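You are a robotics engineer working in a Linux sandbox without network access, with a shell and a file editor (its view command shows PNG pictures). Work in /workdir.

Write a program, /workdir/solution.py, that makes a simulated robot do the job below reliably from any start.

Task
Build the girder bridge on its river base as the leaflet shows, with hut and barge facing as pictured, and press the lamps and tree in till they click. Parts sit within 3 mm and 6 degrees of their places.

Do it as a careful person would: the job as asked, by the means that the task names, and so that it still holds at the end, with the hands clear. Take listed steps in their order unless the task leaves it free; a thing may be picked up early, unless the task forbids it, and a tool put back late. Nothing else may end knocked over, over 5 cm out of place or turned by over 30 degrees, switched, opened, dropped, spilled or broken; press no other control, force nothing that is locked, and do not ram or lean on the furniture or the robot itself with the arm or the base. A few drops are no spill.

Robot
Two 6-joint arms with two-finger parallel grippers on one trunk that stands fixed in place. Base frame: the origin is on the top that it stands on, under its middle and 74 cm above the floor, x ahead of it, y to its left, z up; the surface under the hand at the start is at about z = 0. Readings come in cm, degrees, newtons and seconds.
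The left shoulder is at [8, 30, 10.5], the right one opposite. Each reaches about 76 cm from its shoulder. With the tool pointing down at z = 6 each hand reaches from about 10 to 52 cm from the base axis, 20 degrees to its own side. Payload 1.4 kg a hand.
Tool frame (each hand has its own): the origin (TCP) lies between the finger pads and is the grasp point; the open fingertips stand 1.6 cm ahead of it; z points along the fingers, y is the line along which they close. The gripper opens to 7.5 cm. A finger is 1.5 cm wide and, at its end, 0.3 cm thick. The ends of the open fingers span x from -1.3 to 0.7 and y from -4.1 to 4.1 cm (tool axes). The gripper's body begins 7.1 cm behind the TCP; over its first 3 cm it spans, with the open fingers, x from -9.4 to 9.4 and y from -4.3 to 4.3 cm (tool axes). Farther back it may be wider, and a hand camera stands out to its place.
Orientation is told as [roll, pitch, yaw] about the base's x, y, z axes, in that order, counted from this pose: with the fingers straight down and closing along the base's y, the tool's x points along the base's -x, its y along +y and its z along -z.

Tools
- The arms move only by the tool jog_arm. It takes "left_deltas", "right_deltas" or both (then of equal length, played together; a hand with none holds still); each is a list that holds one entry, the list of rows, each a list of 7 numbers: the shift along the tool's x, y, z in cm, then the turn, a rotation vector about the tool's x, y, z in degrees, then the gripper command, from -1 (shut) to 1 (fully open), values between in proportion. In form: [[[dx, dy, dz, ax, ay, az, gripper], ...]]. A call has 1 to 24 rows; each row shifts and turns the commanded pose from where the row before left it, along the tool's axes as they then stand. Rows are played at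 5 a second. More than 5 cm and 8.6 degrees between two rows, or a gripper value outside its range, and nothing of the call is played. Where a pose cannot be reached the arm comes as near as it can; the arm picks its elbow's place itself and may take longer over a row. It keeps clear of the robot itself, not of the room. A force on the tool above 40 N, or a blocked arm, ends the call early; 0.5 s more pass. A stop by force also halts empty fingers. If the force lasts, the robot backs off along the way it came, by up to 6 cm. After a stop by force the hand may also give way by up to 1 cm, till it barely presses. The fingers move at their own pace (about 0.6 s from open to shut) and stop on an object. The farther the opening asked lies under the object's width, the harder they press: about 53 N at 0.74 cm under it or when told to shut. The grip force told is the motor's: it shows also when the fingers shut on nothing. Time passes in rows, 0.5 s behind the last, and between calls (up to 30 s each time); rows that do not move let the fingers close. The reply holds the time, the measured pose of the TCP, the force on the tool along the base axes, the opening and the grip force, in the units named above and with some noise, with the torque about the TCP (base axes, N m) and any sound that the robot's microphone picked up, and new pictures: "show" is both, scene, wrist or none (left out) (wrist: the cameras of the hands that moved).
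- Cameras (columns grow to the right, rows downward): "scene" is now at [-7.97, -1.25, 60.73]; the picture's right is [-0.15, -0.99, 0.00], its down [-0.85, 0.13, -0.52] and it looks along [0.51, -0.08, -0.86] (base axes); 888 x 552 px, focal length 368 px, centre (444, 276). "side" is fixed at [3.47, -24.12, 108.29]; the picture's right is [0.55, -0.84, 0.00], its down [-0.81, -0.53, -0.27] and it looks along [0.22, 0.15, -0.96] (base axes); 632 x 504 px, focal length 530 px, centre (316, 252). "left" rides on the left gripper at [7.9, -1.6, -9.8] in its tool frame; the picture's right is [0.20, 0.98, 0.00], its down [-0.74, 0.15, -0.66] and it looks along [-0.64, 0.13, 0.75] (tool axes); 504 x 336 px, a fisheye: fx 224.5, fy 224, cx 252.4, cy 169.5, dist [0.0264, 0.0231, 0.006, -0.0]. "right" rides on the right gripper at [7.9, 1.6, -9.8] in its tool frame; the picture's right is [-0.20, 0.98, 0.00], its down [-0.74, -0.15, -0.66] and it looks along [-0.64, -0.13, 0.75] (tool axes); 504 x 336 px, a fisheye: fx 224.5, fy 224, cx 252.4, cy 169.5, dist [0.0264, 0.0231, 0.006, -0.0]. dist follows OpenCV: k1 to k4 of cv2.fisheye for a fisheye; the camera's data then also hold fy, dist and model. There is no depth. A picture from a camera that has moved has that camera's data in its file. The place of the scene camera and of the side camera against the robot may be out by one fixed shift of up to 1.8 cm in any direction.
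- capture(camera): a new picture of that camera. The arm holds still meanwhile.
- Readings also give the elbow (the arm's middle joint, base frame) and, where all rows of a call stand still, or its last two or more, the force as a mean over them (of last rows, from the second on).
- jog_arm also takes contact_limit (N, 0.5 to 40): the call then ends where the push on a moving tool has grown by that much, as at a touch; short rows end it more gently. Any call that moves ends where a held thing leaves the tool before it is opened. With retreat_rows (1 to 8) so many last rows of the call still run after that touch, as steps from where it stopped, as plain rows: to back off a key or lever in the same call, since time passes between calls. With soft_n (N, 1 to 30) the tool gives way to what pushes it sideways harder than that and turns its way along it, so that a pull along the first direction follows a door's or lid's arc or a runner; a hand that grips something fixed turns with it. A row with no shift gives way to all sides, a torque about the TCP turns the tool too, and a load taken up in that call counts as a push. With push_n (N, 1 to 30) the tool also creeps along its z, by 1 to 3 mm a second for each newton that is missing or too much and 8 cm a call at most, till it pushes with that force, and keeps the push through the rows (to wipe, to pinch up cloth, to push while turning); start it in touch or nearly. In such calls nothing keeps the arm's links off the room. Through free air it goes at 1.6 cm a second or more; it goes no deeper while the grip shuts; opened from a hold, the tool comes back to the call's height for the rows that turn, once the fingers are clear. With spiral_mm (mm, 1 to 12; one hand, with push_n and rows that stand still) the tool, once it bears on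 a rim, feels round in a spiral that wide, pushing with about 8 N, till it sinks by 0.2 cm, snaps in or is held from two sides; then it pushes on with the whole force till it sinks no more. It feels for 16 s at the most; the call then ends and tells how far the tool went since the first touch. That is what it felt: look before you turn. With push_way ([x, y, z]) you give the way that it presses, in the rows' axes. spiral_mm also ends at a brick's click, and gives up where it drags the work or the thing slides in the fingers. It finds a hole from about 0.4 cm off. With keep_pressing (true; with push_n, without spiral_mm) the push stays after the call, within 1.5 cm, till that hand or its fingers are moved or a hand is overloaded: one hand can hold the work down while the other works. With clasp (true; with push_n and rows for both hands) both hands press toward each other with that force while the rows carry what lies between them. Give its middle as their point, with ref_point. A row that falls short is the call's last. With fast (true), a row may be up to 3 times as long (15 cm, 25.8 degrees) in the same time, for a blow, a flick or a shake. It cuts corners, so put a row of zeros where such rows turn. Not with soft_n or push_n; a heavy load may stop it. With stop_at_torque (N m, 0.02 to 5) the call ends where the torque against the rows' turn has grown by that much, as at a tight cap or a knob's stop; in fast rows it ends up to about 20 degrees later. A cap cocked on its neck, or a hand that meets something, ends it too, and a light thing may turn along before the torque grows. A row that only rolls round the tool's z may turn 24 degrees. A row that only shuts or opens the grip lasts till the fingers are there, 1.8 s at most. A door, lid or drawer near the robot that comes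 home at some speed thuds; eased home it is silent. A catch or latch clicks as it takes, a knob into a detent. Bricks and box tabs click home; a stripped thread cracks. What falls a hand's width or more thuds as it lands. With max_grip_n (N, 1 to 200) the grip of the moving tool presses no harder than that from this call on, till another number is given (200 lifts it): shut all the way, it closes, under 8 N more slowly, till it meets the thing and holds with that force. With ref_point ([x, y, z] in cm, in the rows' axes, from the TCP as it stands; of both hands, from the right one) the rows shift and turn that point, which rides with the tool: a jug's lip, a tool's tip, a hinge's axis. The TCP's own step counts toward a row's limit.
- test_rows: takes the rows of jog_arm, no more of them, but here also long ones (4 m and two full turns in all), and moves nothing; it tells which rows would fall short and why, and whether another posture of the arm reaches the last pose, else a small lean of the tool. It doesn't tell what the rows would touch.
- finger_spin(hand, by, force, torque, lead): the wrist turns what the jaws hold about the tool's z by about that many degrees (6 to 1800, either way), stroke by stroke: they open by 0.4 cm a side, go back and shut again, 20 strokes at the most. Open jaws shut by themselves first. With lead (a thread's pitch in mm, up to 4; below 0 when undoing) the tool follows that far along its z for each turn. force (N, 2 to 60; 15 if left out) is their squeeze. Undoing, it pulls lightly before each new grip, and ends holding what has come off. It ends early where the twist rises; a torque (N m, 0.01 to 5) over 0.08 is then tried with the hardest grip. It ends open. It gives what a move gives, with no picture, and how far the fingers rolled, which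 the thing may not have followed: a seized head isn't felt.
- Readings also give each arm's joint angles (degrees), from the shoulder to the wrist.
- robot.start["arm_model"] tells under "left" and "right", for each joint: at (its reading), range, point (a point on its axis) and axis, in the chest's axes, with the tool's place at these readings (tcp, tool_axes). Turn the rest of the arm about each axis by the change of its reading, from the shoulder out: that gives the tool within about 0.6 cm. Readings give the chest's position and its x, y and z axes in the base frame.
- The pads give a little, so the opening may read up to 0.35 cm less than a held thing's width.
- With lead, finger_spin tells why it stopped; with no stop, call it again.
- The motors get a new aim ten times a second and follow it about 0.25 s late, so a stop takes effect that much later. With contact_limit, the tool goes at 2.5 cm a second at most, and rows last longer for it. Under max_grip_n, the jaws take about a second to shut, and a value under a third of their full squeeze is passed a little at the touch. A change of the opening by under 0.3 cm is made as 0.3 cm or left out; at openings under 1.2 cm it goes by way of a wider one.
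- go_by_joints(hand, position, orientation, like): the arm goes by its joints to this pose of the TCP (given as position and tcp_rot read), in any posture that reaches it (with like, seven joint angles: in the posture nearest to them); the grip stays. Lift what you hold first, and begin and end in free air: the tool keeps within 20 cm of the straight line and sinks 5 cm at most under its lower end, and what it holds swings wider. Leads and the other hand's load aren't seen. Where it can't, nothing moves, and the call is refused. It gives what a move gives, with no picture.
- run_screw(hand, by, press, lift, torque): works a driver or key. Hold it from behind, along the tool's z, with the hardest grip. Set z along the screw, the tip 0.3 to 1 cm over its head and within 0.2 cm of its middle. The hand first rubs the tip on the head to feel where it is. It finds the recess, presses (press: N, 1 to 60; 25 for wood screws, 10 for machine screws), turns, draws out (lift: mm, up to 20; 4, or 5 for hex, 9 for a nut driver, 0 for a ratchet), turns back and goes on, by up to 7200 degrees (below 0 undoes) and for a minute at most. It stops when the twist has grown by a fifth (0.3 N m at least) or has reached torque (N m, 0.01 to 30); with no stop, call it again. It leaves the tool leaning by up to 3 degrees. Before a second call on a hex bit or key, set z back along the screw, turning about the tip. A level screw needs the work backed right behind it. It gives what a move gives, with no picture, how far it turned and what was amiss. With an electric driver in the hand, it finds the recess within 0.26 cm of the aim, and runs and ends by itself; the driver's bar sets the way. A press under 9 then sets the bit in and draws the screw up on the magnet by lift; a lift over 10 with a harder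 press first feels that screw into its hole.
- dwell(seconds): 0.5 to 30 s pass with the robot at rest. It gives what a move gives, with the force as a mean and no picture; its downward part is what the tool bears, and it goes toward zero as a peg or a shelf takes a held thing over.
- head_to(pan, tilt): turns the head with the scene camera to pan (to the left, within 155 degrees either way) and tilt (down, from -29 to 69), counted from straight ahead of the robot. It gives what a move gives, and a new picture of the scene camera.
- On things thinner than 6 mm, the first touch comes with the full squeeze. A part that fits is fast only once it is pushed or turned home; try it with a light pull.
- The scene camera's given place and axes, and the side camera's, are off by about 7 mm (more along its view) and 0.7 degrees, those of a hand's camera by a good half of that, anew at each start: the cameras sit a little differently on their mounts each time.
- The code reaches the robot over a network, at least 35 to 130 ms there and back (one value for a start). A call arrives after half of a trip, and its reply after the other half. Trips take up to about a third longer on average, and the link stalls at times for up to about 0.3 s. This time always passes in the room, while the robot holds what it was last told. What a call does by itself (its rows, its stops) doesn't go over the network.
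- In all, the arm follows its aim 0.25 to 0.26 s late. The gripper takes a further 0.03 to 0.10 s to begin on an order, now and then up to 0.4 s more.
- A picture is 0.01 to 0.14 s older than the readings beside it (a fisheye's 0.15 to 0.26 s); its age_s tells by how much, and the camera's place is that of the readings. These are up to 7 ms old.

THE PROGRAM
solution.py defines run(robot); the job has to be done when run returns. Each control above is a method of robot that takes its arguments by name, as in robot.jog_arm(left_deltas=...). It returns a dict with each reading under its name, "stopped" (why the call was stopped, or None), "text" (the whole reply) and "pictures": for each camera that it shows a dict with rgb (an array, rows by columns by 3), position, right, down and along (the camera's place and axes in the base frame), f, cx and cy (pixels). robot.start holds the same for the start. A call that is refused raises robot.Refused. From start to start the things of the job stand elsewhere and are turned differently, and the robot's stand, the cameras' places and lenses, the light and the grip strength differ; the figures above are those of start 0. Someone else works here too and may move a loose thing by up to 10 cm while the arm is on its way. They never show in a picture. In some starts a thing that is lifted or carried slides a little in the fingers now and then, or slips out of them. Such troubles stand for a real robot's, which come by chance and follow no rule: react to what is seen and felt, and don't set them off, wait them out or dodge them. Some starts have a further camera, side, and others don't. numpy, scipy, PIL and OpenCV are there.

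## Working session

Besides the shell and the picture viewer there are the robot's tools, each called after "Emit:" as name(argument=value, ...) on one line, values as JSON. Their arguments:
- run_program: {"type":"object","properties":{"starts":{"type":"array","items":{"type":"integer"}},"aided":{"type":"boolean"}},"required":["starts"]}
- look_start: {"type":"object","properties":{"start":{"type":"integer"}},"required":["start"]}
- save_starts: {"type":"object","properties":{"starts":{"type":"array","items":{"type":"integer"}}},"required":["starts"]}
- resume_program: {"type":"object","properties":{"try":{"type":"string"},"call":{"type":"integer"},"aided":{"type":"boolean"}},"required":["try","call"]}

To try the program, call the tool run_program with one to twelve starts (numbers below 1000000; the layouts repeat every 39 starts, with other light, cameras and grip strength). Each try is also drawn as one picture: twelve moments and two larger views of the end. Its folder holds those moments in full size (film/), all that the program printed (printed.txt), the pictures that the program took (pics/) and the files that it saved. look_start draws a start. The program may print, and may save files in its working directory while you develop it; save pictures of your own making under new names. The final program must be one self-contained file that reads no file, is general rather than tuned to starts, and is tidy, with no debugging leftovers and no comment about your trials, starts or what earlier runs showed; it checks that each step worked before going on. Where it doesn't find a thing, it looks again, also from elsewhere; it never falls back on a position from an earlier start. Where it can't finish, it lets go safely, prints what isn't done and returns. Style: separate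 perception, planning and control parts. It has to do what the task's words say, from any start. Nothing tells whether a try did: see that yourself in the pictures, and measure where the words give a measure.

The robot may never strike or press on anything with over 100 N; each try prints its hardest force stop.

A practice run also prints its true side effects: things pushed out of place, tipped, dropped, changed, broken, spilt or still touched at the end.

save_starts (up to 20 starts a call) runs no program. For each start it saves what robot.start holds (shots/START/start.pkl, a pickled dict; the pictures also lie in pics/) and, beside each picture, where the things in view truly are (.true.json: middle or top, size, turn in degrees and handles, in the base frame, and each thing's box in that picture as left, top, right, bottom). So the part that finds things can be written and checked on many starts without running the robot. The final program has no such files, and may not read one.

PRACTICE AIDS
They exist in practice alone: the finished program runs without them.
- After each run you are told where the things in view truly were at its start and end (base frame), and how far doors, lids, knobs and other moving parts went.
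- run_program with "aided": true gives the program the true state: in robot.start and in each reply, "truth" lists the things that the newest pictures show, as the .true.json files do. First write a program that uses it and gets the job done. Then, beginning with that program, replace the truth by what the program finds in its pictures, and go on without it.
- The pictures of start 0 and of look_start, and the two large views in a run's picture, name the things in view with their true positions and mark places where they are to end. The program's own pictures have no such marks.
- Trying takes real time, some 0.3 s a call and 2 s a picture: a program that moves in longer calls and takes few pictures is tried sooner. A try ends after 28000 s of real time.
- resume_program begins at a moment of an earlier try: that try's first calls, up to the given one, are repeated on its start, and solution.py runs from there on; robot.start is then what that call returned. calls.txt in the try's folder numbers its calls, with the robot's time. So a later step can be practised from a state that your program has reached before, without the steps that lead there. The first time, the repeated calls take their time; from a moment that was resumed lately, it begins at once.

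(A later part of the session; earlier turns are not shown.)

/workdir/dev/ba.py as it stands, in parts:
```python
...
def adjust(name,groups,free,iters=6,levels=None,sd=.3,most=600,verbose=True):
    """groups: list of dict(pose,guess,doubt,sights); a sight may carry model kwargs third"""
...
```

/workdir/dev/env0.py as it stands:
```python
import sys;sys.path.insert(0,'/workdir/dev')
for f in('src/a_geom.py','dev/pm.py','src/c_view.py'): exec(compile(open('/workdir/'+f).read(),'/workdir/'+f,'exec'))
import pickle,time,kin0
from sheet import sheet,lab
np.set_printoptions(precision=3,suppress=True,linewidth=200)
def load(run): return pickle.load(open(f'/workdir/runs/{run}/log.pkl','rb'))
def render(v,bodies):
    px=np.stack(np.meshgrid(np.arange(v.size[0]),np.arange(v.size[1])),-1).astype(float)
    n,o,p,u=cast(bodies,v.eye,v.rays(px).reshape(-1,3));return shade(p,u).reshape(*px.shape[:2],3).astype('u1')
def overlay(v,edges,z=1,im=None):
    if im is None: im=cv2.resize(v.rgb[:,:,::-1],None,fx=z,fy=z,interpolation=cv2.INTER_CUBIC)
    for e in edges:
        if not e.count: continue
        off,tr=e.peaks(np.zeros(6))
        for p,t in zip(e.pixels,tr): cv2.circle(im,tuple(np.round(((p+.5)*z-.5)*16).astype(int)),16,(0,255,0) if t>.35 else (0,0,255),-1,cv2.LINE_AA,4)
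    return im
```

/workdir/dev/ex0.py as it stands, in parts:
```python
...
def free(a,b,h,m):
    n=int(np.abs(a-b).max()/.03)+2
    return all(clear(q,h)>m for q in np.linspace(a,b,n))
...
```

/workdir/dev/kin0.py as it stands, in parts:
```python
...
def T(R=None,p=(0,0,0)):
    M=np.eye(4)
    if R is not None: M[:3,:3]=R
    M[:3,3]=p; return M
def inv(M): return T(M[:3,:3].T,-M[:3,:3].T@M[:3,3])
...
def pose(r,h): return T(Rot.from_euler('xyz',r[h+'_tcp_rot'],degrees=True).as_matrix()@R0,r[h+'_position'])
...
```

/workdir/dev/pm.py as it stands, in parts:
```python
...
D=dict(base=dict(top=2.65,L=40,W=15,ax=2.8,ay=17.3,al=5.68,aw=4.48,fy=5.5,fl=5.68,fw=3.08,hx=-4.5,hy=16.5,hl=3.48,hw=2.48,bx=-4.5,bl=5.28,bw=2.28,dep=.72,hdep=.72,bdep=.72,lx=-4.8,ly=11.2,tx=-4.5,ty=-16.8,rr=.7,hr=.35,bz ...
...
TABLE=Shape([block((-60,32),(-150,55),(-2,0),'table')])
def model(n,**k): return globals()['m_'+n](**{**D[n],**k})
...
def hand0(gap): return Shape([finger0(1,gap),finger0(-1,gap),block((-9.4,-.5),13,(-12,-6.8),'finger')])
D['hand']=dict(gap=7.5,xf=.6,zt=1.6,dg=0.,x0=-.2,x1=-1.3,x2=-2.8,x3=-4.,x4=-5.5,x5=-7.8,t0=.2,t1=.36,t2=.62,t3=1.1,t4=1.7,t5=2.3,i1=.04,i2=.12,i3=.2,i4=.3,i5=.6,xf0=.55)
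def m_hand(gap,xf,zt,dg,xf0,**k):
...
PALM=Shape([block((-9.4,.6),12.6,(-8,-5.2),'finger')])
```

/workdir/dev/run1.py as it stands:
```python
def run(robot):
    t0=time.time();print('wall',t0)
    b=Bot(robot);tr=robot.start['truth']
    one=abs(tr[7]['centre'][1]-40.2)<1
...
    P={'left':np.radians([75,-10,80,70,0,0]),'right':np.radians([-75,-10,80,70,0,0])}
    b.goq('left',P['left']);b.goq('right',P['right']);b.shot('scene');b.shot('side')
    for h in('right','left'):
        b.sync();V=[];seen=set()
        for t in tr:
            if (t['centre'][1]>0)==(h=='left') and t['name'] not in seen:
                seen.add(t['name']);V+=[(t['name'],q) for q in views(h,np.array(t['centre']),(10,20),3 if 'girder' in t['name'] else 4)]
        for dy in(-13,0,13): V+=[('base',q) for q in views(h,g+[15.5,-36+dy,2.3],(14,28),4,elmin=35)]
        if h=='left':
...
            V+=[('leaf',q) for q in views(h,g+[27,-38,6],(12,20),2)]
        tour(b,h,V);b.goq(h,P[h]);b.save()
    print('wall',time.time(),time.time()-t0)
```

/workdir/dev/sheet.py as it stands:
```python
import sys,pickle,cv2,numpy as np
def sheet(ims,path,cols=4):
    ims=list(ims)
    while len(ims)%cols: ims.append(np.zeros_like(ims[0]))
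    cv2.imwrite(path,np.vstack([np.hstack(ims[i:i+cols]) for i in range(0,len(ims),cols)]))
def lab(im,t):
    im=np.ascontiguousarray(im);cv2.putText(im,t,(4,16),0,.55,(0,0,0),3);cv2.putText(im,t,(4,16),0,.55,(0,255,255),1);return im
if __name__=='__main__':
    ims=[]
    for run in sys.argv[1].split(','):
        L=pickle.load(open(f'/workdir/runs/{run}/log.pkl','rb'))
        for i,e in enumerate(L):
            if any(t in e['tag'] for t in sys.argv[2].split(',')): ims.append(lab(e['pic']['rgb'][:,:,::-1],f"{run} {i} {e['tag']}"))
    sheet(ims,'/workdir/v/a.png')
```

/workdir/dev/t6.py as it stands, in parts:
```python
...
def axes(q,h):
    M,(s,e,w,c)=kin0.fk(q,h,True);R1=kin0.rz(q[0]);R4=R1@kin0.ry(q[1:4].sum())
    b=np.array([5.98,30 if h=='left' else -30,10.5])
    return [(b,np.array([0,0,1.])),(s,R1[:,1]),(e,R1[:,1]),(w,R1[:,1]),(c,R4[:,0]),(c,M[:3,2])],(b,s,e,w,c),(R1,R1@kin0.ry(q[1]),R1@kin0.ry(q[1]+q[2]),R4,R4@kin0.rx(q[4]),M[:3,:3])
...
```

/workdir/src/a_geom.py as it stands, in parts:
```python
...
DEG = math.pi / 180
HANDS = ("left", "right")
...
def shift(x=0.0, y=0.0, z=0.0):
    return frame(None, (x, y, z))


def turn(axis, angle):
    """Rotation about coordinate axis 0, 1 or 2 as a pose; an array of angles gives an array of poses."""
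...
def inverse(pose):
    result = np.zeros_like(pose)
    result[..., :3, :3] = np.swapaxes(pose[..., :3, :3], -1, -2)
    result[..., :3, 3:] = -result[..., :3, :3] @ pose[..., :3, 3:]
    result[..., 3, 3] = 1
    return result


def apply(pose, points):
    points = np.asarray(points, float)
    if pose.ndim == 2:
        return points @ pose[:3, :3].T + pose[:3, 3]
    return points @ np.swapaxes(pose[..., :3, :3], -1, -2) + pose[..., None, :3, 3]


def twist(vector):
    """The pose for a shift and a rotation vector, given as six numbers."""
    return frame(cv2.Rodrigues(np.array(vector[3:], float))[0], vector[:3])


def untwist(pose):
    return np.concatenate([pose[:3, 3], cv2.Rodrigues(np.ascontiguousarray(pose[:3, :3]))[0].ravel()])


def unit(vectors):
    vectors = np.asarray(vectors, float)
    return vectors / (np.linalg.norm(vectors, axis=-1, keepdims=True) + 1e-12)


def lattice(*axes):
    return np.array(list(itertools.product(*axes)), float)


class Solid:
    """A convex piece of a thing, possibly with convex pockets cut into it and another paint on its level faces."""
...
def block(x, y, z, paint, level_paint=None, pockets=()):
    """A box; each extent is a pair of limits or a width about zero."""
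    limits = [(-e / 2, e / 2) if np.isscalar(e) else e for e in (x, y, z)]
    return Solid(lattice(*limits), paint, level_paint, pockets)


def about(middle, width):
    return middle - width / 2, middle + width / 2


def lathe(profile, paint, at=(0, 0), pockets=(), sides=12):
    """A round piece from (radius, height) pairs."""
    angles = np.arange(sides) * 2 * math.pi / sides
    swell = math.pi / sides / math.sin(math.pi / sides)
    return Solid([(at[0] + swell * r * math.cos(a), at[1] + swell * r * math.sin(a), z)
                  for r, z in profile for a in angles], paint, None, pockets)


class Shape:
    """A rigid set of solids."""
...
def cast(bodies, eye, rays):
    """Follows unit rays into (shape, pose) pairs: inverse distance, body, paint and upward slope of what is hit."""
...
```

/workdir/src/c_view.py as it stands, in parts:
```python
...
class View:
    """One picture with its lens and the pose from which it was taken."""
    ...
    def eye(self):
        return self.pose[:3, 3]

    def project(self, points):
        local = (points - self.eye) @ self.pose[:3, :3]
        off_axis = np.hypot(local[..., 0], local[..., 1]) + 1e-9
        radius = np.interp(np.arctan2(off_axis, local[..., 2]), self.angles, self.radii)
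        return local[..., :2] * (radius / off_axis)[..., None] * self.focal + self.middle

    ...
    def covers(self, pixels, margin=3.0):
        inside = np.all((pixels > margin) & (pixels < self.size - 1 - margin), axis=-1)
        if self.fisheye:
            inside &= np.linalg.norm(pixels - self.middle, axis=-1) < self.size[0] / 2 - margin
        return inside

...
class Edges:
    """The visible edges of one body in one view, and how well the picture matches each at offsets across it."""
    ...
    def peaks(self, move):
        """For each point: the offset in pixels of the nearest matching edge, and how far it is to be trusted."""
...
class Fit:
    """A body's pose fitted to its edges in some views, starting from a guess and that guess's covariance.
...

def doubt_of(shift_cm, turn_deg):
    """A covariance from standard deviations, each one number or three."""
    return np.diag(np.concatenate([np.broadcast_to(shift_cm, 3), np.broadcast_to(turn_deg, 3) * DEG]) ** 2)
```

View /workdir/v/a.png

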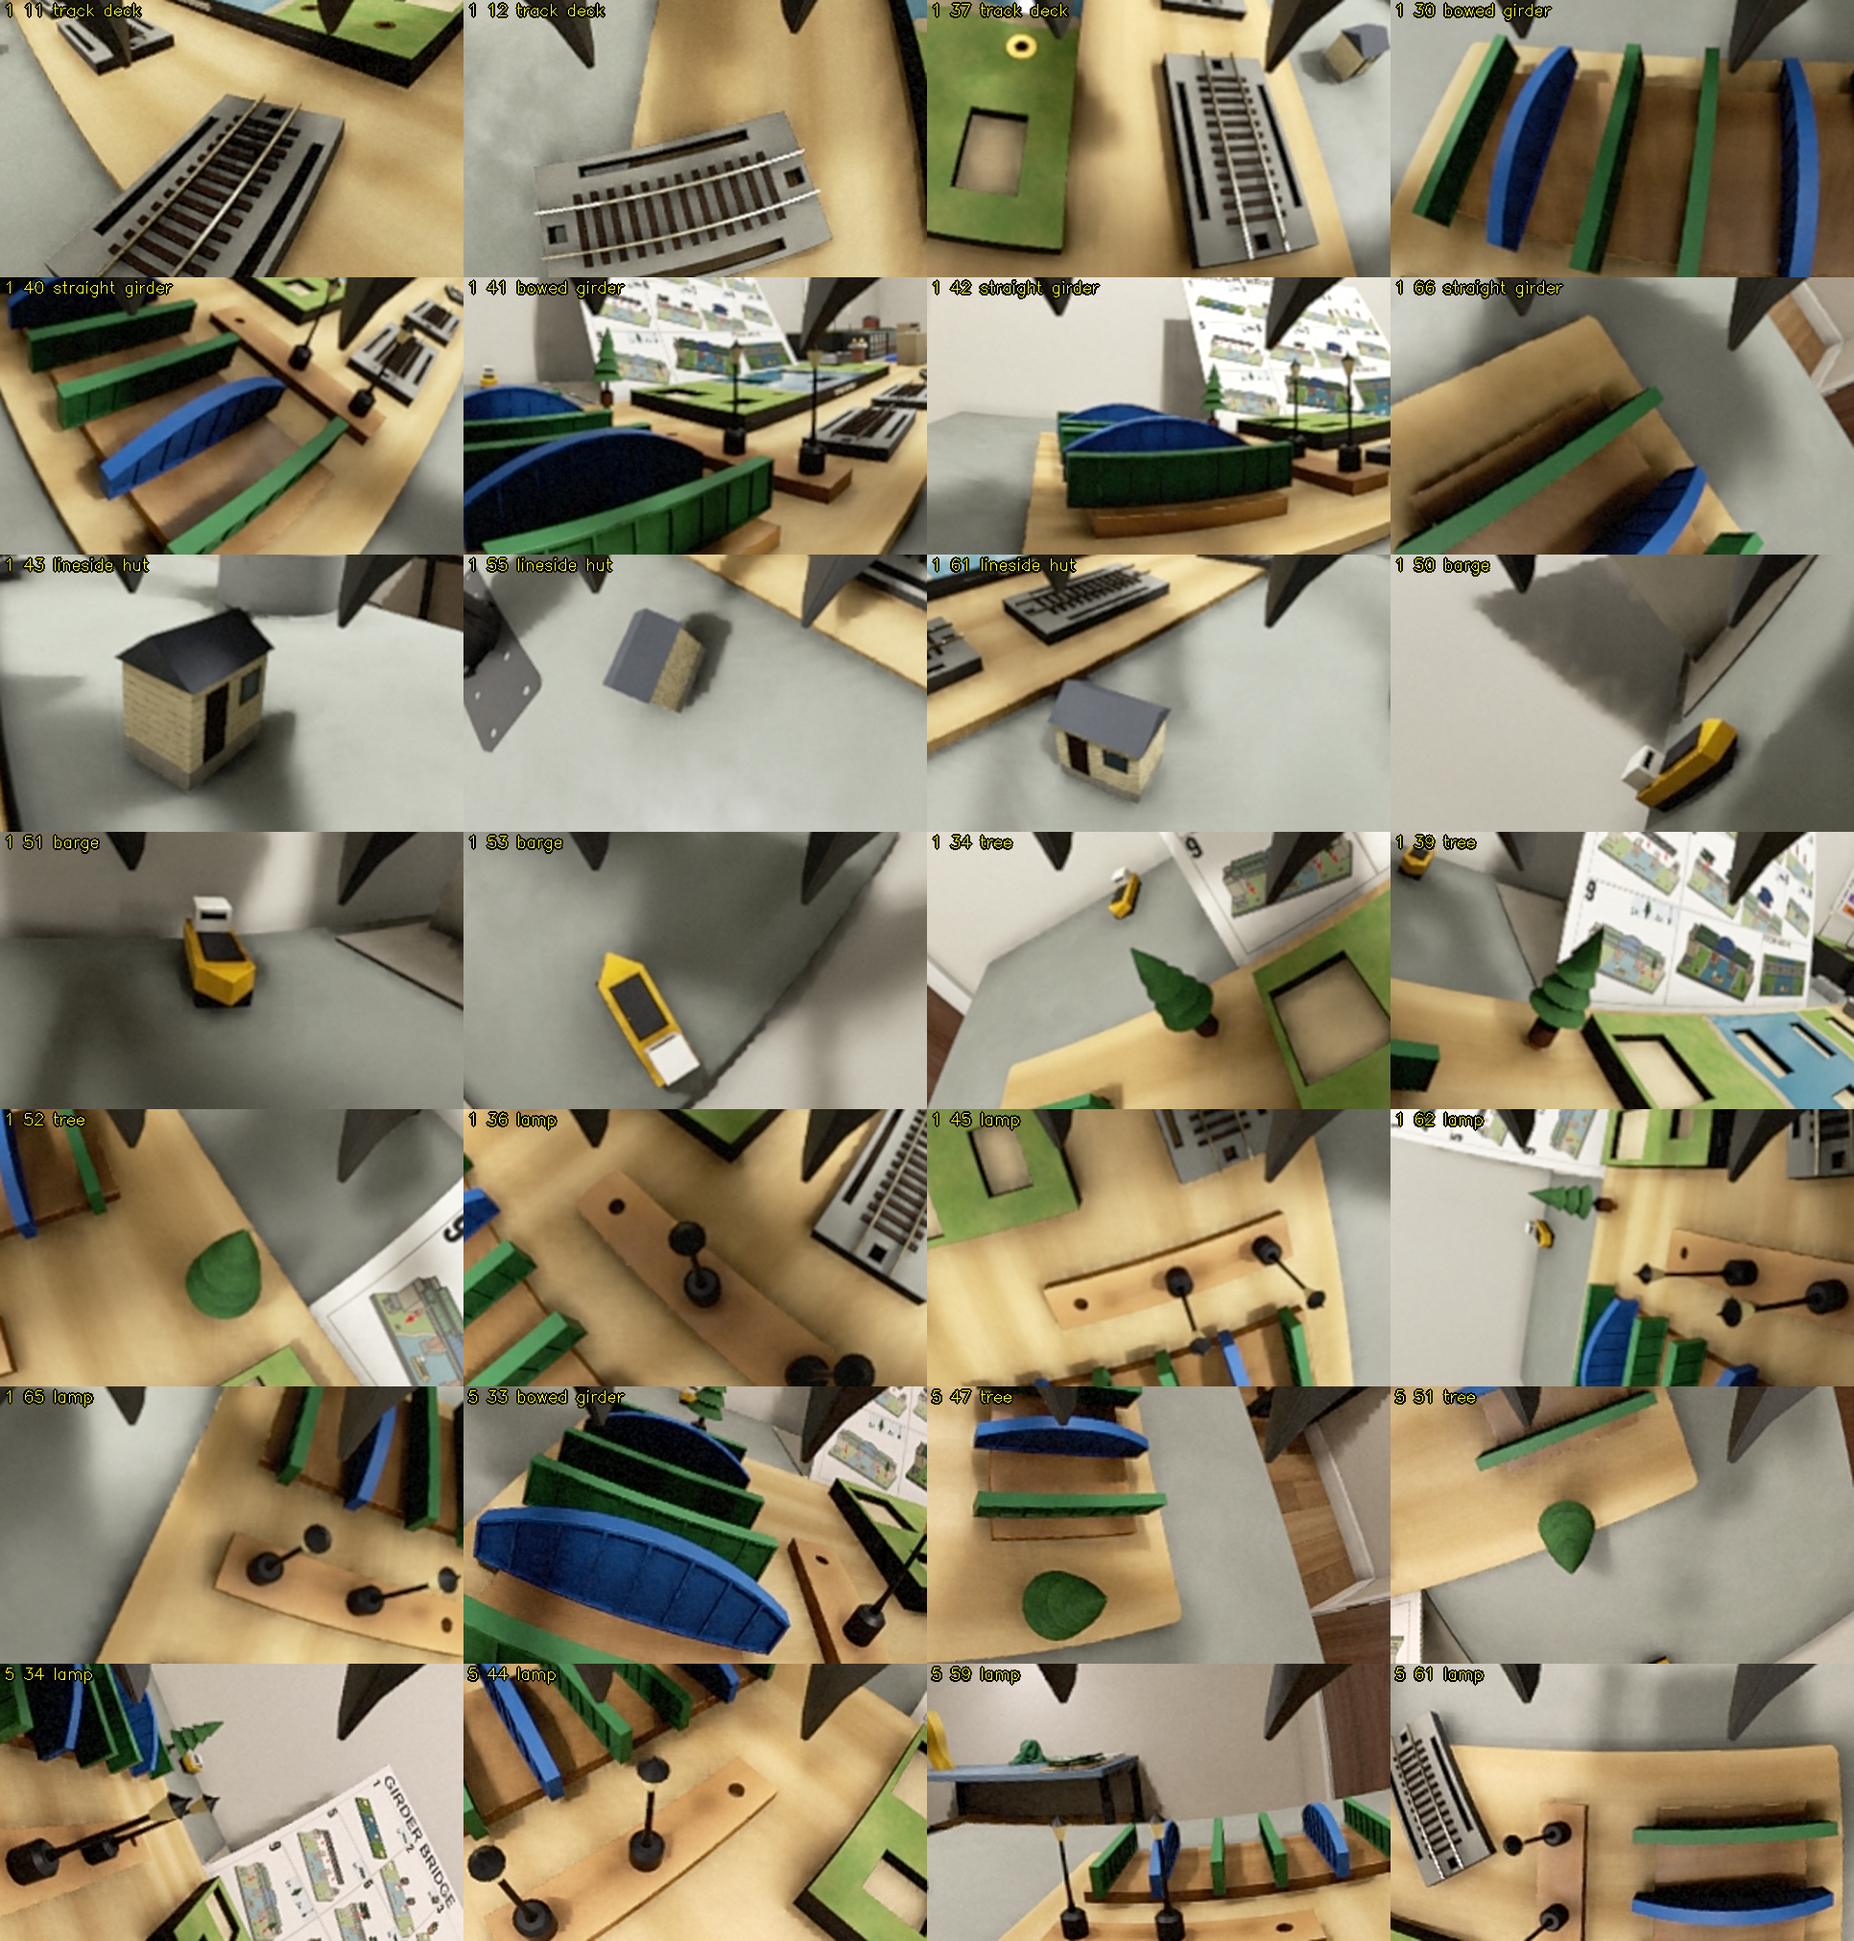

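```bash
cd /workdir && cat > src/b_arm.py <<'E'
class Arm:
    """Kinematics of one arm, with a model of how far it truly is from what its motors tell.

    The error model is a shift and turn of the arm's foot, an offset and a sag for each joint, and a shift and
    turn of the camera on its mount. It is learned from pictures of the base and of the arm's own fingers.
    """

    UPPER, FORE, KINK, WRIST = 26.4, math.hypot(24.5, 6), math.atan2(6, 24.5), 7.4
    TOOL = np.array([4.4, 0, 16.63])
    MASSES = ((1, (0, 0, 13.2), 1.2), (2, (-3, 0, 12.2), 1.0), (3, (0, 0, 2.2), 0.45), (4, (0, 0, 0), 0.4),
              (5, (-4, 0, -10), 0.8))
    FOOT, OFFSET, SAG, MOUNT = slice(0, 6), slice(6, 12), slice(12, 18), slice(18, 24)
    USUAL = np.concatenate([[0, 0, 0, 0, -DEG, 0], np.array([0, 0.6, -0.6, 0, 0, 0]) * DEG,
                            np.array([0, 0.035, 0.09, 0.25, 0.95, 1.0]) * DEG, np.zeros(6)])
    SPREAD = np.concatenate([[1.2, 1.2, 0.3], np.array([0.3, 0.4, 0.5]) * DEG,
                             np.array([0.8, 0.5, 0.5, 2, 2.5, 2]) * DEG,
                             np.array([0.01, 0.02, 0.06, 0.1, 0.3, 1.0]) * DEG, [0.4] * 3, [0.5 * DEG] * 3])

    def __init__(self, hand, told_mount):
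        self.hand, self.side, self.told_mount = hand, 1 if hand == "left" else -1, told_mount
        self.foot = shift(5.98, 30 * self.side + 0.01, 10.5)
        self.low = np.array([-173 if hand == "left" else -148, -88, 30, -88, -88, -118]) * DEG
        self.high = np.array([148 if hand == "left" else 173, 118, 175, 88, 88, 118]) * DEG
        self.errors = self.USUAL.copy()
        self.sightings, self.finger_sightings = [], []
        self.covariance = np.diag(self.SPREAD ** 2)

    def told_links(self, joints):
        """The frames of the six links, the last one being the tool's, for one or many sets of joint angles."""
        q = np.moveaxis(np.asarray(joints, float), -1, 0)
        steps = (turn(2, q[0]), shift(x=2) @ turn(1, q[1]), shift(z=self.UPPER) @ turn(1, q[2]),
                 shift(-6, 0, 24.5) @ turn(1, q[3]), shift(z=self.WRIST) @ turn(0, q[4]),
                 turn(2, q[5]) @ shift(*self.TOOL))
        return np.stack(list(itertools.accumulate(steps, np.matmul, initial=self.foot))[1:], axis=-3)

    def told_tool(self, joints):
        return self.told_links(joints)[..., 5, :, :]

    def told_joints(self, tool):
        """Inverse kinematics for one or many poses; not-a-number where the pose is too far."""
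        rotation = tool[..., :3, :3]
        centre = tool[..., :3, 3] - rotation @ self.TOOL - self.foot[:3, 3]
        swing = np.arctan2(centre[..., 1], centre[..., 0])
        local = turn(2, -swing)[..., :3, :3] @ rotation
        lean = -np.arcsin(np.clip(local[..., 1, 2], -1, 1))
        pitch = np.arctan2(local[..., 0, 2], local[..., 2, 2]) % (2 * math.pi)
        rest = (turn(0, -lean) @ turn(1, -pitch))[..., :3, :3] @ local
        out = np.hypot(centre[..., 0], centre[..., 1]) - 2 - self.WRIST * np.sin(pitch)
        up = centre[..., 2] - self.WRIST * np.cos(pitch)
        cosine = (out ** 2 + up ** 2 - self.UPPER ** 2 - self.FORE ** 2) / (2 * self.UPPER * self.FORE)
        elbow = np.arccos(np.where(np.abs(cosine) < 1, cosine, np.nan))
        shoulder = np.arctan2(out, up) - np.arctan2(self.FORE * np.sin(elbow), self.UPPER + self.FORE * cosine)
        return np.stack([swing, shoulder, elbow + self.KINK, pitch - shoulder - elbow - self.KINK, lean,
                         np.arctan2(rest[..., 1, 0], rest[..., 0, 0])], axis=-1)

    def _slack(self, joints, errors):
        """True minus told joint angles."""
        links = self.told_links(joints)
        torque, weight, moment = np.zeros(np.shape(joints)), 0.0, 0.0
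        for number, place, mass in self.MASSES[::-1]:
            link = links[..., number, :3, :]
            weight, moment = weight + 0.098 * mass, moment + 0.098 * mass * (link @ (*place, 1))
            lever, axis = moment - weight * link[..., 3], link[..., (2, 1, 1, 1, 0, 2)[number]]
            torque[..., number] = lever[..., 0] * axis[..., 1] - lever[..., 1] * axis[..., 0]
        return errors[self.OFFSET] + errors[self.SAG] * torque

    def _stand(self, errors):
        return self.foot @ twist(errors[self.FOOT]) @ inverse(self.foot)

    def links(self, joints, errors=None):
        """Where the links truly are at these told joint angles."""
        errors = self.errors if errors is None else errors
        return self._stand(errors) @ self.told_links(joints + self._slack(joints, errors))

    def tool(self, joints):
        return self.links(joints)[..., 5, :, :]

    def joints_for(self, tool):
        """The told joint angles at which the tool truly has this pose."""
        true = self.told_joints(inverse(self._stand(self.errors)) @ tool)
        return true - self._slack(true - self.errors[self.OFFSET], self.errors)

    def leeway(self, joints):
        """The angle left to the nearest joint limit."""
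        return np.nan_to_num(np.minimum(joints - self.low, self.high - joints).min(axis=-1), nan=-1.0)

    @property
    def mount(self):
        return self.told_mount @ twist(self.errors[self.MOUNT])

    def camera(self, joints, told_pose, errors=None):
        """The true pose of the camera for a picture that was told to be taken from told_pose."""
        errors = self.errors if errors is None else errors
        drift = self.links(joints, errors)[..., 5, :, :] @ inverse(self.told_tool(joints))
        return drift @ told_pose @ twist(errors[self.MOUNT])

    def _camera_slopes(self, joints, told_pose):
        """The camera poses, and how they move in their own axes with each error."""
        poses = self.camera(joints, told_pose)
        moved = [small_twist(inverse(poses) @ self.camera(joints, told_pose, self.errors + step)) / 1e-5
                 for step in np.eye(len(self.errors)) * 1e-5]
        return poses, np.stack(moved, axis=-1)

    def camera_doubt(self, joints, told_pose):
        """The covariance of the camera's pose in its own axes."""
        slopes = self._camera_slopes(joints, told_pose)[1]
        return slopes @ self.covariance @ slopes.T + doubt_of(0.05, 0.1)

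    def learn_camera(self, joints, told_pose, seen_pose, information):
        """Takes in where a picture shows the camera to have been; information is in the camera's axes."""
        weight = np.linalg.inv(np.linalg.inv(information / 2 + np.eye(6) * 1e-3) + doubt_of(0.04, 0.06))
        self.sightings = [old for old in self.sightings if np.abs(old[0] - joints).max() > 3 * DEG][-120:]
        self.sightings.append((joints, told_pose, seen_pose, weight))
        self._solve()

    def learn_mount(self, seen_mount, information):
        """Takes in where a picture shows the camera to sit against the fingers."""
        weight = np.linalg.inv(np.linalg.inv(information / 4 + np.eye(6) * 1e-3) + doubt_of(0.06, 0.15))
        self.finger_sightings.append((untwist(inverse(self.told_mount) @ seen_mount), weight))
        self._solve()

    def _solve(self):
        """Robust least squares over all sightings."""
        for _ in range(6):
            terms = [(np.eye(24)[self.MOUNT], seen - self.errors[self.MOUNT], weight)
                     for seen, weight in self.finger_sightings]
            if self.sightings:
                joints, told, seen, weights = (np.array(column) for column in zip(*self.sightings))
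                poses, slopes = self._camera_slopes(joints, told)
                terms += zip(slopes, small_twist(inverse(poses) @ seen), weights)
            information, pull = np.diag(self.SPREAD ** -2), (self.USUAL - self.errors) / self.SPREAD ** 2
            for slopes, miss, weight in terms:
                weighted = slopes.T @ weight / math.sqrt(1 + miss @ weight @ miss / 12)
                information, pull = information + weighted @ slopes, pull + weighted @ miss
            self.covariance = np.linalg.inv(information)
            step = self.covariance @ pull
            self.errors = self.errors + step
            if step @ pull < 0.3:
                break


E
python - <<'E'
s=open('/workdir/src/c_view.py').read();i=s.index('def doubt_of');d=s[i:];open('/workdir/src/c_view.py','w').write(s[:i])
s=open('/workdir/src/a_geom.py').read()
s=s.replace('def unit(vectors)','''def small_twist(poses):
    """Like untwist, for one or many poses with a small turn."""
    skew = (poses - np.swapaxes(poses, -1, -2)) / 2
    return np.concatenate([poses[..., :3, 3], skew[..., (2, 0, 1), (1, 2, 0)]], axis=-1)


def adjoint(pose):
    """The matrix that takes a small twist from the pose's own axes into those in which the pose is given."""
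    rotation = pose[:3, :3]
    return np.block([[rotation, np.cross(pose[:3, 3], rotation.T).T], [np.zeros((3, 3)), rotation]])


'''+d+'def unit(vectors)');open('/workdir/src/a_geom.py','w').write(s)
s=open('/workdir/dev/pm.py').read()
i=s.index("D['hand']");j=s.index('\n',i)
s=s[:i]+"D['hand']=dict(gap=7.5,xf=.61,zt=1.55,dg=0.01,x0=-.45,x1=-1.46,x2=-2.83,x3=-3.82,x4=-4.92,x5=-7.8,t0=.265,t1=.467,t2=.724,t3=1.163,t4=1.633,t5=2.3,i1=0,i2=.074,i3=.143,i4=.206,i5=.6,xf0=.6)"+s[j:]
s+='''
def peg(x,z,pw,ph,pt,pH): return Solid(np.vstack([lattice(about(x,pw),about(0,pw),[z,z+ph]),lattice(about(x,pt),about(0,pt),[z+pH])]),'brass')
D['footing']=dict(w=3.,l=5.6,h=2.6,pw=1.98,pl=4.38,dep=.8)
def m_footing(w,l,h,pw,pl,dep): return Shape([block(w,l,(0,h),'granite','concrete',[block(pw,pl,(h-dep,h+.003),'black','granite')])])
D['pier']=dict(w=1.9,l=4.3,h=4.6,cw=2.8,cl=5.,H=5.1,px=.7,pw=.6,ph=.45,pt=.3,pH=.7)
def m_pier(w,l,h,cw,cl,H,px,**k): return Shape([block(w,l,(0,h),'brick'),block(cw,cl,(h,H),'concrete'),peg(px,H,**k),peg(-px,H,**k)])
D['abutment']=dict(w=4.4,l=5.6,h=6.6,H=6.9,ux=.7,uz=7.8,wt=.5,wz=8.55,Z=8.7,px=1.5,pw=.6,ph=.45,pt=.3,pH=.7,ry=.82,sl=2.9,s0=-1.8,sp=.7,sw=.36)
def m_abutment(w,l,h,H,ux,uz,wt,wz,Z,px,ry,sl,s0,sp,sw,**k):
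    X=(-w/2,ux);S=[block(w,l,(0,h),'stone'),block(w,l,(h,H),'concrete'),block(X,l,(H,uz),'stone','ballast'),peg(px,H,**k)]
    for s in(1,-1): S+=[block(X,about(s*(l-wt)/2,wt),(uz,Z),'stone','concrete'),block(X,about(s*ry,.12),(uz+.15,uz+.33),'rail')]
    return Shape(S+[block(about(s0+i*sp,sw),sl,(uz,uz+.15),'sleeper') for i in range(4)])
D['deck']=dict(l=10.9,w=5.8,h=.95,hx=4.8,hl=.8,hw=.8,sy=2.35,sl=7.2,sw=.5,ry=.82,tl=2.9,tp=.7,tw=.36,th=.15,rw=.12,rh=.33,dep=.9)
def m_deck(l,w,h,hx,hl,hw,sy,sl,sw,ry,tl,tp,tw,th,rw,rh,dep):
    P=[block(about(s*hx,hl),hw,(-.003,h+.003),'steel') for s in(1,-1)]+[block(sl,about(s*sy,sw),(h-dep,h+.003),'steel','black') for s in(1,-1)]
    return Shape([block(l,w,(0,h),'steel',None,P)]+[block(l,about(s*ry,rw),(h+th,h+rh),'rail') for s in(1,-1)]+[block(about(i*tp,tw),tl,(h,h+th),'sleeper') for i in range(-5,6)])
D['straight']=dict(l=10.4,w=.7,z0=.8,H=3.,tl=7.,tw=.4)
def m_straight(l,w,z0,H,tl,tw): return Shape([block(l,w,(z0,H),'green'),block(tl,tw,(0,z0),'green')])
D['bowed']=dict(l=10.4,w=.7,z0=.8,H=4.2,e=2.2,tl=7.,tw=.4,c=0.)
def m_bowed(l,w,z0,H,e,tl,tw,c): return Shape([Solid([(u*l/2,y,z) for y in about(0,w) for u,z in[(1,z0),(-1,z0)]+[(u,H-(H-e)*u*u+c*u*u*(1-u*u)) for u in np.linspace(-1,1,11)]],'blue'),block(tl,tw,(0,z0),'blue')])
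D['hut']=dict(l=3.4,w=2.4,pz=.8,h=3.1,rl=3.7,rw=2.7,H=4.2,d0=-1.15,d1=-.3,dz=2.7,w0=.3,w1=1.2,wa=1.8,wb=2.6)
def m_hut(l,w,pz,h,rl,rw,H,d0,d1,dz,w0,w1,wa,wb):
    Y=(-w/2-.02,-w/2+.1)
    return Shape([block(l,w,(0,pz),'concrete'),block(l,w,(pz,h),'planks'),Solid(np.vstack([lattice(about(0,rl),about(0,rw),[h]),lattice(about(0,rl),[0],[H])]),'slate'),block((d0,d1),Y,(pz,dz),'sleeper'),block((w0,w1),Y,(wa,wb),'slate')])
D['barge']=dict(l=5.2,w=2.2,kz=.8,x0=-2.8,x1=2.4,x2=3.7,hw=2.,hz=1.8,c0=-2.6,c1=-1.1,cw=1.6,H=3.,k0=-.8,k1=2.2,kw=1.4,kh=2.1)
def m_barge(l,w,kz,x0,x1,x2,hw,hz,c0,c1,cw,H,k0,k1,kw,kh):
    return Shape([block(l,w,(0,kz),'black'),Solid(np.vstack([lattice((x0,x1),about(0,hw),(kz,hz)),lattice([x2],[0],(kz,hz))]),'yellow'),block((c0,c1),cw,(hz,H),'white'),block((k0,k1),kw,(hz,kh),'black')])
D['tree']=dict(pr=.35,pz=.7,tr=.55,z0=2.3,r0=1.5,z1=3.7,r1=1.2,z2=5.,r2=.9,H=7.5,a0=5.5,a1=6.5)
def m_tree(pr,pz,tr,z0,r0,z1,r1,z2,r2,H,a0,a1): return Shape([lathe([(pr,0),(pr,pz)],'bark'),lathe([(tr,pz),(tr,z0)],'bark')]+[lathe([(r,z),(.02,a)],'fir') for r,z,a in((r0,z0,a0),(r1,z1,a1),(r2,z2,H))])
D['lamp']=dict(pr=.33,pz=.7,fr=.7,fz=2.,sr=.17,sz=7.,g0=.25,g1=.45,gz=7.8,cr=.55,H=8.4)
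def m_lamp(pr,pz,fr,fz,sr,sz,g0,g1,gz,cr,H): return Shape([lathe([(pr,0),(pr,pz)],'black'),lathe([(fr,pz),(fr,fz)],'black'),lathe([(sr,fz),(sr,sz)],'black'),lathe([(g0,sz),(g1,gz)],'glass'),lathe([(cr,gz),(.03,H)],'black')])
D['rack']=dict(x0=-18.5,x1=4.5,y0=31,y1=39.4,z=1.8,a0=-18.3,a1=-3.7,b0=24,b1=27,hz=1.8,hx=-5.5,hy=25.5,hr=.38)
def m_rack(x0,x1,y0,y1,z,a0,a1,b0,b1,hz,hx,hy,hr): return Shape([block((x0,x1),(y0,y1),(.9,z),'beech'),block((a0,a1),(b0,b1),(.9,hz),'beech'),lathe([(hr,hz-.1),(hr,hz+.01)],'black',(hx,hy))])
'''
open('/workdir/dev/pm.py','w').write(s)
s=open('/workdir/dev/env0.py').read().replace("'dev/pm.py',","'dev/pm.py','src/b_arm.py',");open('/workdir/dev/env0.py','w').write(s)
E
cd dev; cat > t11.py <<'E'
from ba import *
B=model('base');BO=model('board');out={}
for run,ky in(('004_start1',5),('004_start5',25),('005_start4',-10),('005_start8',15),('005_start20',-5),('005_start26',25),('005_start36',-15)):
    L=load(run);K=shift(42.2,ky,0);out[run]=[]
    for h in HANDS:
        E=[(i,e) for i,e in enumerate(L) if e['cam']==h and not e['tag'].startswith(('sweep','early','grip'))]
        if not E: continue
        arm=Arm(h,inverse(kin0.pose(E[0][1]['r'],h))@View(E[0][1]['pic']).pose);log=[];t=time.time()
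        for n,(i,e) in enumerate(sorted(E,key=lambda x:x[1]['tag']!='base')):
            v=View(e['pic']);q=arm.told_joints(kin0.pose(e['r'],h));v.pose=arm.camera(q,v.told_pose);tool=v.pose@inverse(arm.mount)
            A=adjoint(inverse(K)@v.pose);cd=arm.camera_doubt(q,v.told_pose);px=np.sqrt(np.trace(cd[3:,3:])+np.trace(cd[:3,:3])/400)*224
            f=max((Fit(B,K,A@cd@A.T*2,[(v,[(TABLE,K),(BO,K),(hand0(7.5),tool)])],(5,3,1.7,1,1) if px>3 else (2,1,1)) for _ in range(3 if px>3 else 1)),key=lambda f:f.quality)
            if f.quality>.42 and f.support>120:
                seen=K@inverse(f.pose)@v.pose;A=adjoint(inverse(K)@seen);arm.learn_camera(q,v.told_pose,seen,A.T@f.information@A)
                log.append('%.0f:%.2f'%(px,np.linalg.norm((seen@inverse(arm.mount)-tool)[:3,3])));v.pose=seen
            if n<8:
                tool=v.pose@inverse(arm.mount);A=adjoint(arm.mount)
                g=Fit(model('hand'),tool,A@(arm.covariance[18:,18:]*2+doubt_of(.05,.1))@A.T,[(v,[(TABLE,K),(BO,K),(B,K),(PALM,tool)])],(4,2,1,1))
                if g.quality>.45: m=inverse(g.pose)@v.pose;A=adjoint(m);arm.learn_mount(m,A.T@g.information@A)
        print(run,h,round(time.time()-t,1),*log);print('   ',arm.errors[:12]/np.r_[1,1,1,[DEG]*9],arm.errors[18:]/[1,1,1,DEG,DEG,DEG])
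        for i,e in E:
            v=View(e['pic']);q=arm.told_joints(kin0.pose(e['r'],h));C=inverse(K)@arm.camera(q,v.told_pose);out[run].append((i,C,C@inverse(arm.mount)))
pickle.dump(out,open('cams.pkl','wb'))
E
python t11.py
```

```text
004_start1 left 3.2 30:0.45 5:0.63 3:0.43 3:0.15 2:0.54 2:0.12 2:0.36 2:0.39 2:0.38 2:0.26 2:0.16 1:0.28 1:0.33 1:0.36 1:0.33 2:0.28 2:0.15 2:0.24 2:0.28 2:0.38 2:0.47 1:0.58 1:0.36 1:0.49 2:0.76 2:0.35 1:0.21
    [ 0.437  0.136 -0.369  0.075 -1.697 -0.123 -0.321  0.57  -2.055  1.239  0.049  3.479] [ 0.156  0.076  0.46  -0.593 -0.158  0.494]
004_start1 right 1.8 30:0.38 4:0.18 3:0.44 2:0.14 2:0.16 2:0.32 2:0.12 2:0.13 2:0.14 1:0.10 1:0.18 1:0.17 2:0.05 1:0.06 1:0.13 1:0.09 1:0.09 1:0.18 2:0.19
    [-0.235 -0.009 -0.229 -0.103 -0.677  0.06   0.158  0.176 -0.823 -0.554  0.968  2.734] [ 0.058 -0.051  0.048 -0.425 -0.387 -0.16 ]
004_start5 left 2.0 29:0.36 3:0.21 3:0.08 2:0.03 2:0.11 2:0.17 2:0.12 2:0.08 2:0.08 2:0.10 1:0.14 1:0.13 2:0.10 2:0.11 1:0.11 1:0.13 1:0.10 1:0.07 2:0.17 1:0.06 1:0.13 1:0.14
    [-0.372  0.022 -0.046 -0.027 -1.001 -0.09  -0.229  0.081 -0.528 -1.226 -1.235 -2.525] [ 0.274  0.266  0.232 -0.105  0.07  -0.162]
004_start5 right 1.9 31:0.57 3:0.08 2:0.07 2:0.26 2:0.23 2:0.17 2:0.20 2:0.33 2:0.11 2:0.17 2:0.18 2:0.15 2:0.14 2:0.15 1:0.22 1:0.14 1:0.15 1:0.18 1:0.27 1:0.21 1:0.16 1:0.26
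    [ 0.513 -0.493 -0.416 -0.063 -1.125 -0.181 -0.459  0.135 -1.109  1.199 -2.634  2.584] [ 0.29   0.174  0.221 -0.188  0.181  0.404]
005_start4 right 1.5 29:0.70 3:0.11 4:0.09 2:0.14 2:0.07 2:0.00 2:0.15 2:0.10 2:0.06 2:0.15 2:0.12 1:0.15 1:0.08 1:0.16 1:0.04 1:0.07 1:0.03 1:0.03 1:0.10 1:0.05 2:0.10
    [-0.415  0.172 -0.132  0.041 -1.333  0.157  0.399  0.471 -0.318 -1.527  1.664  0.468] [ 0.329 -0.74  -0.383 -0.644  0.227 -0.154]
005_start8 left 1.9 29:0.26 4:0.23 2:0.08 2:0.02 2:0.15 2:0.11 2:0.09 2:0.07 2:0.09 2:0.07 2:0.11 2:0.10 2:0.08 1:0.04 1:0.05 1:0.06 1:0.04 1:0.10 1:0.10 1:0.07 1:0.06
    [ 0.455  0.532 -0.026  0.022 -0.88   0.375  0.959  0.539 -0.444  0.644  4.691 -0.521] [-0.042 -0.291 -0.072 -0.114  0.025  0.024]
005_start20 right 2.0 29:0.47 3:0.13 3:0.05 2:0.08 2:0.09 2:0.05 2:0.08 2:0.10 2:0.04 2:0.06 2:0.14 2:0.06 1:0.04 2:0.05 1:0.06 1:0.03 1:0.09 1:0.03 1:0.08 1:0.03 1:0.08
    [ 0.647  0.039 -0.124 -0.012 -0.737  0.059  0.152  0.299 -0.381  1.09   0.522 -2.048] [ 0.017 -0.097  0.255 -0.24  -0.084  0.484]
005_start26 left 2.1 29:0.38 3:0.27 2:0.02 2:0.08 2:0.07 2:0.16 2:0.10 2:0.05 2:0.06 2:0.07 2:0.04 2:0.11 2:0.10 2:0.07 1:0.06 1:0.09 1:0.07 1:0.03 1:0.04 1:0.05 1:0.14
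    [-0.751 -0.83  -0.107 -0.415 -1.121 -0.06  -0.128  0.681 -0.72  -1.855 -2.561  3.814] [ 0.169 -0.492  0.068 -0.196 -0.105 -0.081]
005_start36 right 2.1 29:0.68 3:0.22 2:0.09 2:0.16 2:0.09 2:0.09 2:0.15 2:0.05 2:0.06 2:0.04 2:0.02 2:0.08 1:0.08 1:0.07 2:0.04 1:0.08 1:0.12 1:0.10 1:0.09 1:0.06 1:0.13
    [-0.886  0.071 -0.082  0.106 -0.999 -0.034 -0.093  0.127 -0.401 -2.553 -0.307 -1.08 ] [ 0.108 -0.082  0.644 -0.038 -0.04   0.359]
```

```bash
cd /workdir/dev && grep -n "tree" run1.py | cut -c1-400; python - <<'E'
from env0 import *
for r in('004_start1','004_start5','005_start4','005_start8','005_start20','005_start26','005_start36'):
    T={}
    for e in load(r):
        for t in e['truth'] or []: T[(t['name'],tuple(np.round(t['centre'],0)))]=t
    print(r,len(T),[t for k,t in T.items() if not any(n in k[0] for n in('girder','deck','pier','abut','hut'))])
E
```

```text
5:    tree=[47,28] if one else [49.5,59.5];barge=[67,35] if one else [67.5,59.3]
6:    g=world(tr,[([*tree,5],[7,7,10])])
16:            V+=[('lamp',q) for q in views(h,g+[3,-10,5],(10,20),4)]+[('tree',q) for q in views(h,np.array([*tree,5]),(10,20),3)]+[('barge',q) for q in views(h,np.array([*barge,1]),(10,20),3)]
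004_start1 16 []
004_start5 16 []
005_start4 16 []
005_start8 16 []
005_start20 16 []
005_start26 16 []
005_start36 16 []
```

```bash
cd /workdir/dev && cat > t12.py <<'E'
from ba import *
sys.path.insert(0,'/workdir')
CAMS=pickle.load(open('cams.pkl','rb'));B=model('base');BO=model('board');HAND=Shape(model('hand').solids+PALM.solids);I=np.eye(4)
KY={'004_start1':5,'004_start5':25,'005_start4':-10,'005_start8':15,'005_start20':-5,'005_start26':25,'005_start36':-15}
NAME={'stone abutment':'abutment','pier footing':'footing','brick pier':'pier','track deck':'deck','straight girder':'straight','bowed girder':'bowed','lineside hut':'hut'}
V={};INST={}
for run,ky in KY.items():
    L=load(run);V[run]=[];T={}
    for i,C,tool in CAMS[run]: v=View(L[i]['pic']);v.pose=C;v.tool=tool;v.name=f'{run[9:]} {i}';V[run].append(v)
    for e in L:
        for t in e['truth'] or []: T[(t['name'],tuple(np.round(t['centre'],0)))]=t
    INST[run]=[[NAME[t['name']],shift(*(np.array(t['centre'])-[42.2,ky,t['size'][2]/2]))@turn(2,t['yaw']*DEG)] for t in T.values() if t['tilt']<1]
    INST[run]+=[['lamp',shift(x,25.5,1.1)] for x in(-16.5,-11)]
def others(run,skip,v): return [(TABLE,I),(BO,I),(B,I),(model('rack'),I),(HAND,v.tool)]+[(MOD[n],p) for k,(n,p) in enumerate(INST[run]) if k!=skip]
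MOD={n:model(n) for n in D}
def near(run,p,S,d=26):
    c=apply(p,S.centre);return [v for v in V[run] if np.linalg.norm(v.eye-c)<d and v.covers(v.project(c),15) and cast([(HAND,v.tool)],v.eye,unit(c-v.eye)[None])[1][0]<0]
def groups(name,d=24,sd=(.15,.6),levels=(2,1,1)):
    G=[]
    for run in V:
        for k,(n,p) in enumerate(INST[run]):
            if n==name:
                for v in near(run,p,MOD[n],d):
                    s=[(v,others(run,k,v))];f=Fit(model(n),p,doubt_of(*sd),s,levels)
                    if f.support>20: G.append(dict(pose=f.pose,guess=p,doubt=doubt_of(*sd),sights=s,q=f.quality,d=np.linalg.norm(v.eye-apply(p,MOD[n].centre))))
    return sorted(G,key=lambda g:g['d'])
def crop(g,S,size=320):
    v=g['sights'][0][0];P=v.project(apply(g['pose'],S.points));c=(P.min(0)+P.max(0))/2;z=size/(np.ptp(P,axis=0).max()+14)
    M=np.array([[-z,0,size/2+z*c[0]],[0,-z,size/2+z*c[1]]]);im=cv2.warpAffine((255*(v.rgb[:,:,::-1]/255)**.7).astype('u1'),M,(size,size),flags=cv2.INTER_CUBIC)
    e=Edges(v,S,g['pose'],g['sights'][0][1],1,900)
    if e.count:
        for p,t in zip(e.pixels,e.peaks(np.zeros(6))[1]): cv2.circle(im,tuple(np.round((M@[*p,1])*16).astype(int)),14,(0,255,0) if t>.35 else (0,0,255),-1,cv2.LINE_AA,4)
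    return lab(im,v.name)
if __name__=='__main__':
    for run in V:
        for k,(n,p) in enumerate(INST[run]):
            if n in('abutment','hut'):
                vs=near(run,p,MOD[n])[:5]
                if vs: print(run,n,[round(Fit(MOD[n],p@turn(2,a),doubt_of(.15,1),[(v,others(run,k,v)) for v in vs],(2,1)).quality,2) for a in(0,np.pi)])
    for run,n,xy,z in(('004_start1','tree',[47,28],.9),('004_start5','tree',[49.5,59.5],.9),('004_start1','barge',[67,35],0),('004_start5','barge',[67.5,59.3],0)):
        p=shift(xy[0]-42.2,xy[1]-KY[run],z);vs=sorted(near(run,p,MOD[n],40),key=lambda v:np.linalg.norm(v.eye-p[:3,3]))[:3]
        f=max((Fit(MOD[n],p@shift(*RANDOM.normal(0,1,2))@turn(2,a),doubt_of((1,1,.01),(.1,.1,15)),[(v,others(run,-1,v)) for v in vs],(4,2,1)) for a in np.linspace(0,4*np.pi,40)),key=lambda f:f.quality)
        print(run,n,f.quality,untwist(f.pose))
E
time python t12.py
```

```text
004_start1 abutment [np.float64(0.31), np.float64(0.17)]
004_start1 abutment [np.float64(0.28), np.float64(0.19)]
004_start1 hut [np.float64(0.24), np.float64(0.23)]
004_start5 abutment [np.float64(0.28), np.float64(0.16)]
004_start5 abutment [np.float64(0.26), np.float64(0.19)]
004_start5 hut [np.float64(0.32), np.float64(0.28)]
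005_start8 abutment [np.float64(0.39), np.float64(0.24)]
005_start26 abutment [np.float64(0.43), np.float64(0.18)]
005_start36 hut [np.float64(0.39), np.float64(0.33)]
004_start1 tree 0.1703748599671078 [ 6.404 23.531  0.903  0.001  0.     2.703]
004_start5 tree 0.2198309865946261 [ 7.883 33.312  0.902 -0.     0.001  1.707]
004_start1 barge 0.1459254084601104 [26.984 30.071  0.001  0.     0.002  2.932]
004_start5 barge 0.0 [24.043 34.311  0.     0.     0.     0.   ]
real	0m9.106s
user	0m8.843s
sys	0m0.256s
```

```bash
cd /workdir/dev && cat > t13.py <<'E'
from t12 import *
ims=[]
def go(n,free,levels=(2,2,1.5,1.5,1,1,1,1),show=6,rounds=2,**k):
    for r in range(rounds):
        G=groups(n,**k)[:24];adjust(n,G,free.split(),len(levels),levels,verbose=r==rounds-1);MOD[n]=model(n)
    ims.extend([crop(g,MOD[n]) for g in (G*6)[:show]])
if __name__=='__main__':
    go('footing','pw pl dep h w')
    go('pier','w l h H px pw ph pt pH cw')
    go('abutment','h H ux uz wt px ry sl s0 sp sw pw pH')
    go('deck','h hx hl hw sy sl sw ry tl tp tw th rw rh w')
    go('hut','l w pz h rw d0 d1 dz w0 w1 wa wb H')
    sheet(ims,'/workdir/v/a.png',6)
E
time python t13.py
```

```text
footing q 0.725 pw=1.895(6), pl=4.302(8), dep=0.780(7), h=2.454(10), w=2.988(6)
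pier q 0.568 w=1.787(12), l=4.192(16), h=4.308(18), H=4.855(17), px=0.696(4), pw=0.586(5), ph=0.653(7), pt=0.332(15), pH=0.814(11), cw=2.805(8)
abutment q 0.542 h=6.456(6), H=6.831(5), ux=0.685(4), uz=7.858(3), wt=0.496(3), px=1.478(7), ry=0.879(2), sl=2.905(7), s0=-1.847(4), sp=0.725(2), sw=0.311(3), pw=0.606(9), pH=0.795(13)
deck q 0.582 h=0.974(10), hx=4.448(9), hl=0.755(12), hw=0.673(12), sy=2.342(4), sl=7.737(17), sw=0.481(3), ry=0.872(2), tl=2.863(6), tp=0.677(1), tw=0.287(2), th=0.195(3), rw=0.119(3), rh=0.441(3), w=5.786(11)
hut q 0.483 l=3.417(14), w=2.418(11), pz=0.688(16), h=3.098(16), rw=2.697(8), d0=-1.199(15), d1=-0.289(12), dz=2.787(22), w0=0.308(18), w1=1.307(16), wa=1.770(23), wb=2.700(23), H=4.098(17)
real	0m18.321s
user	0m18.058s
sys	0m0.252s
```

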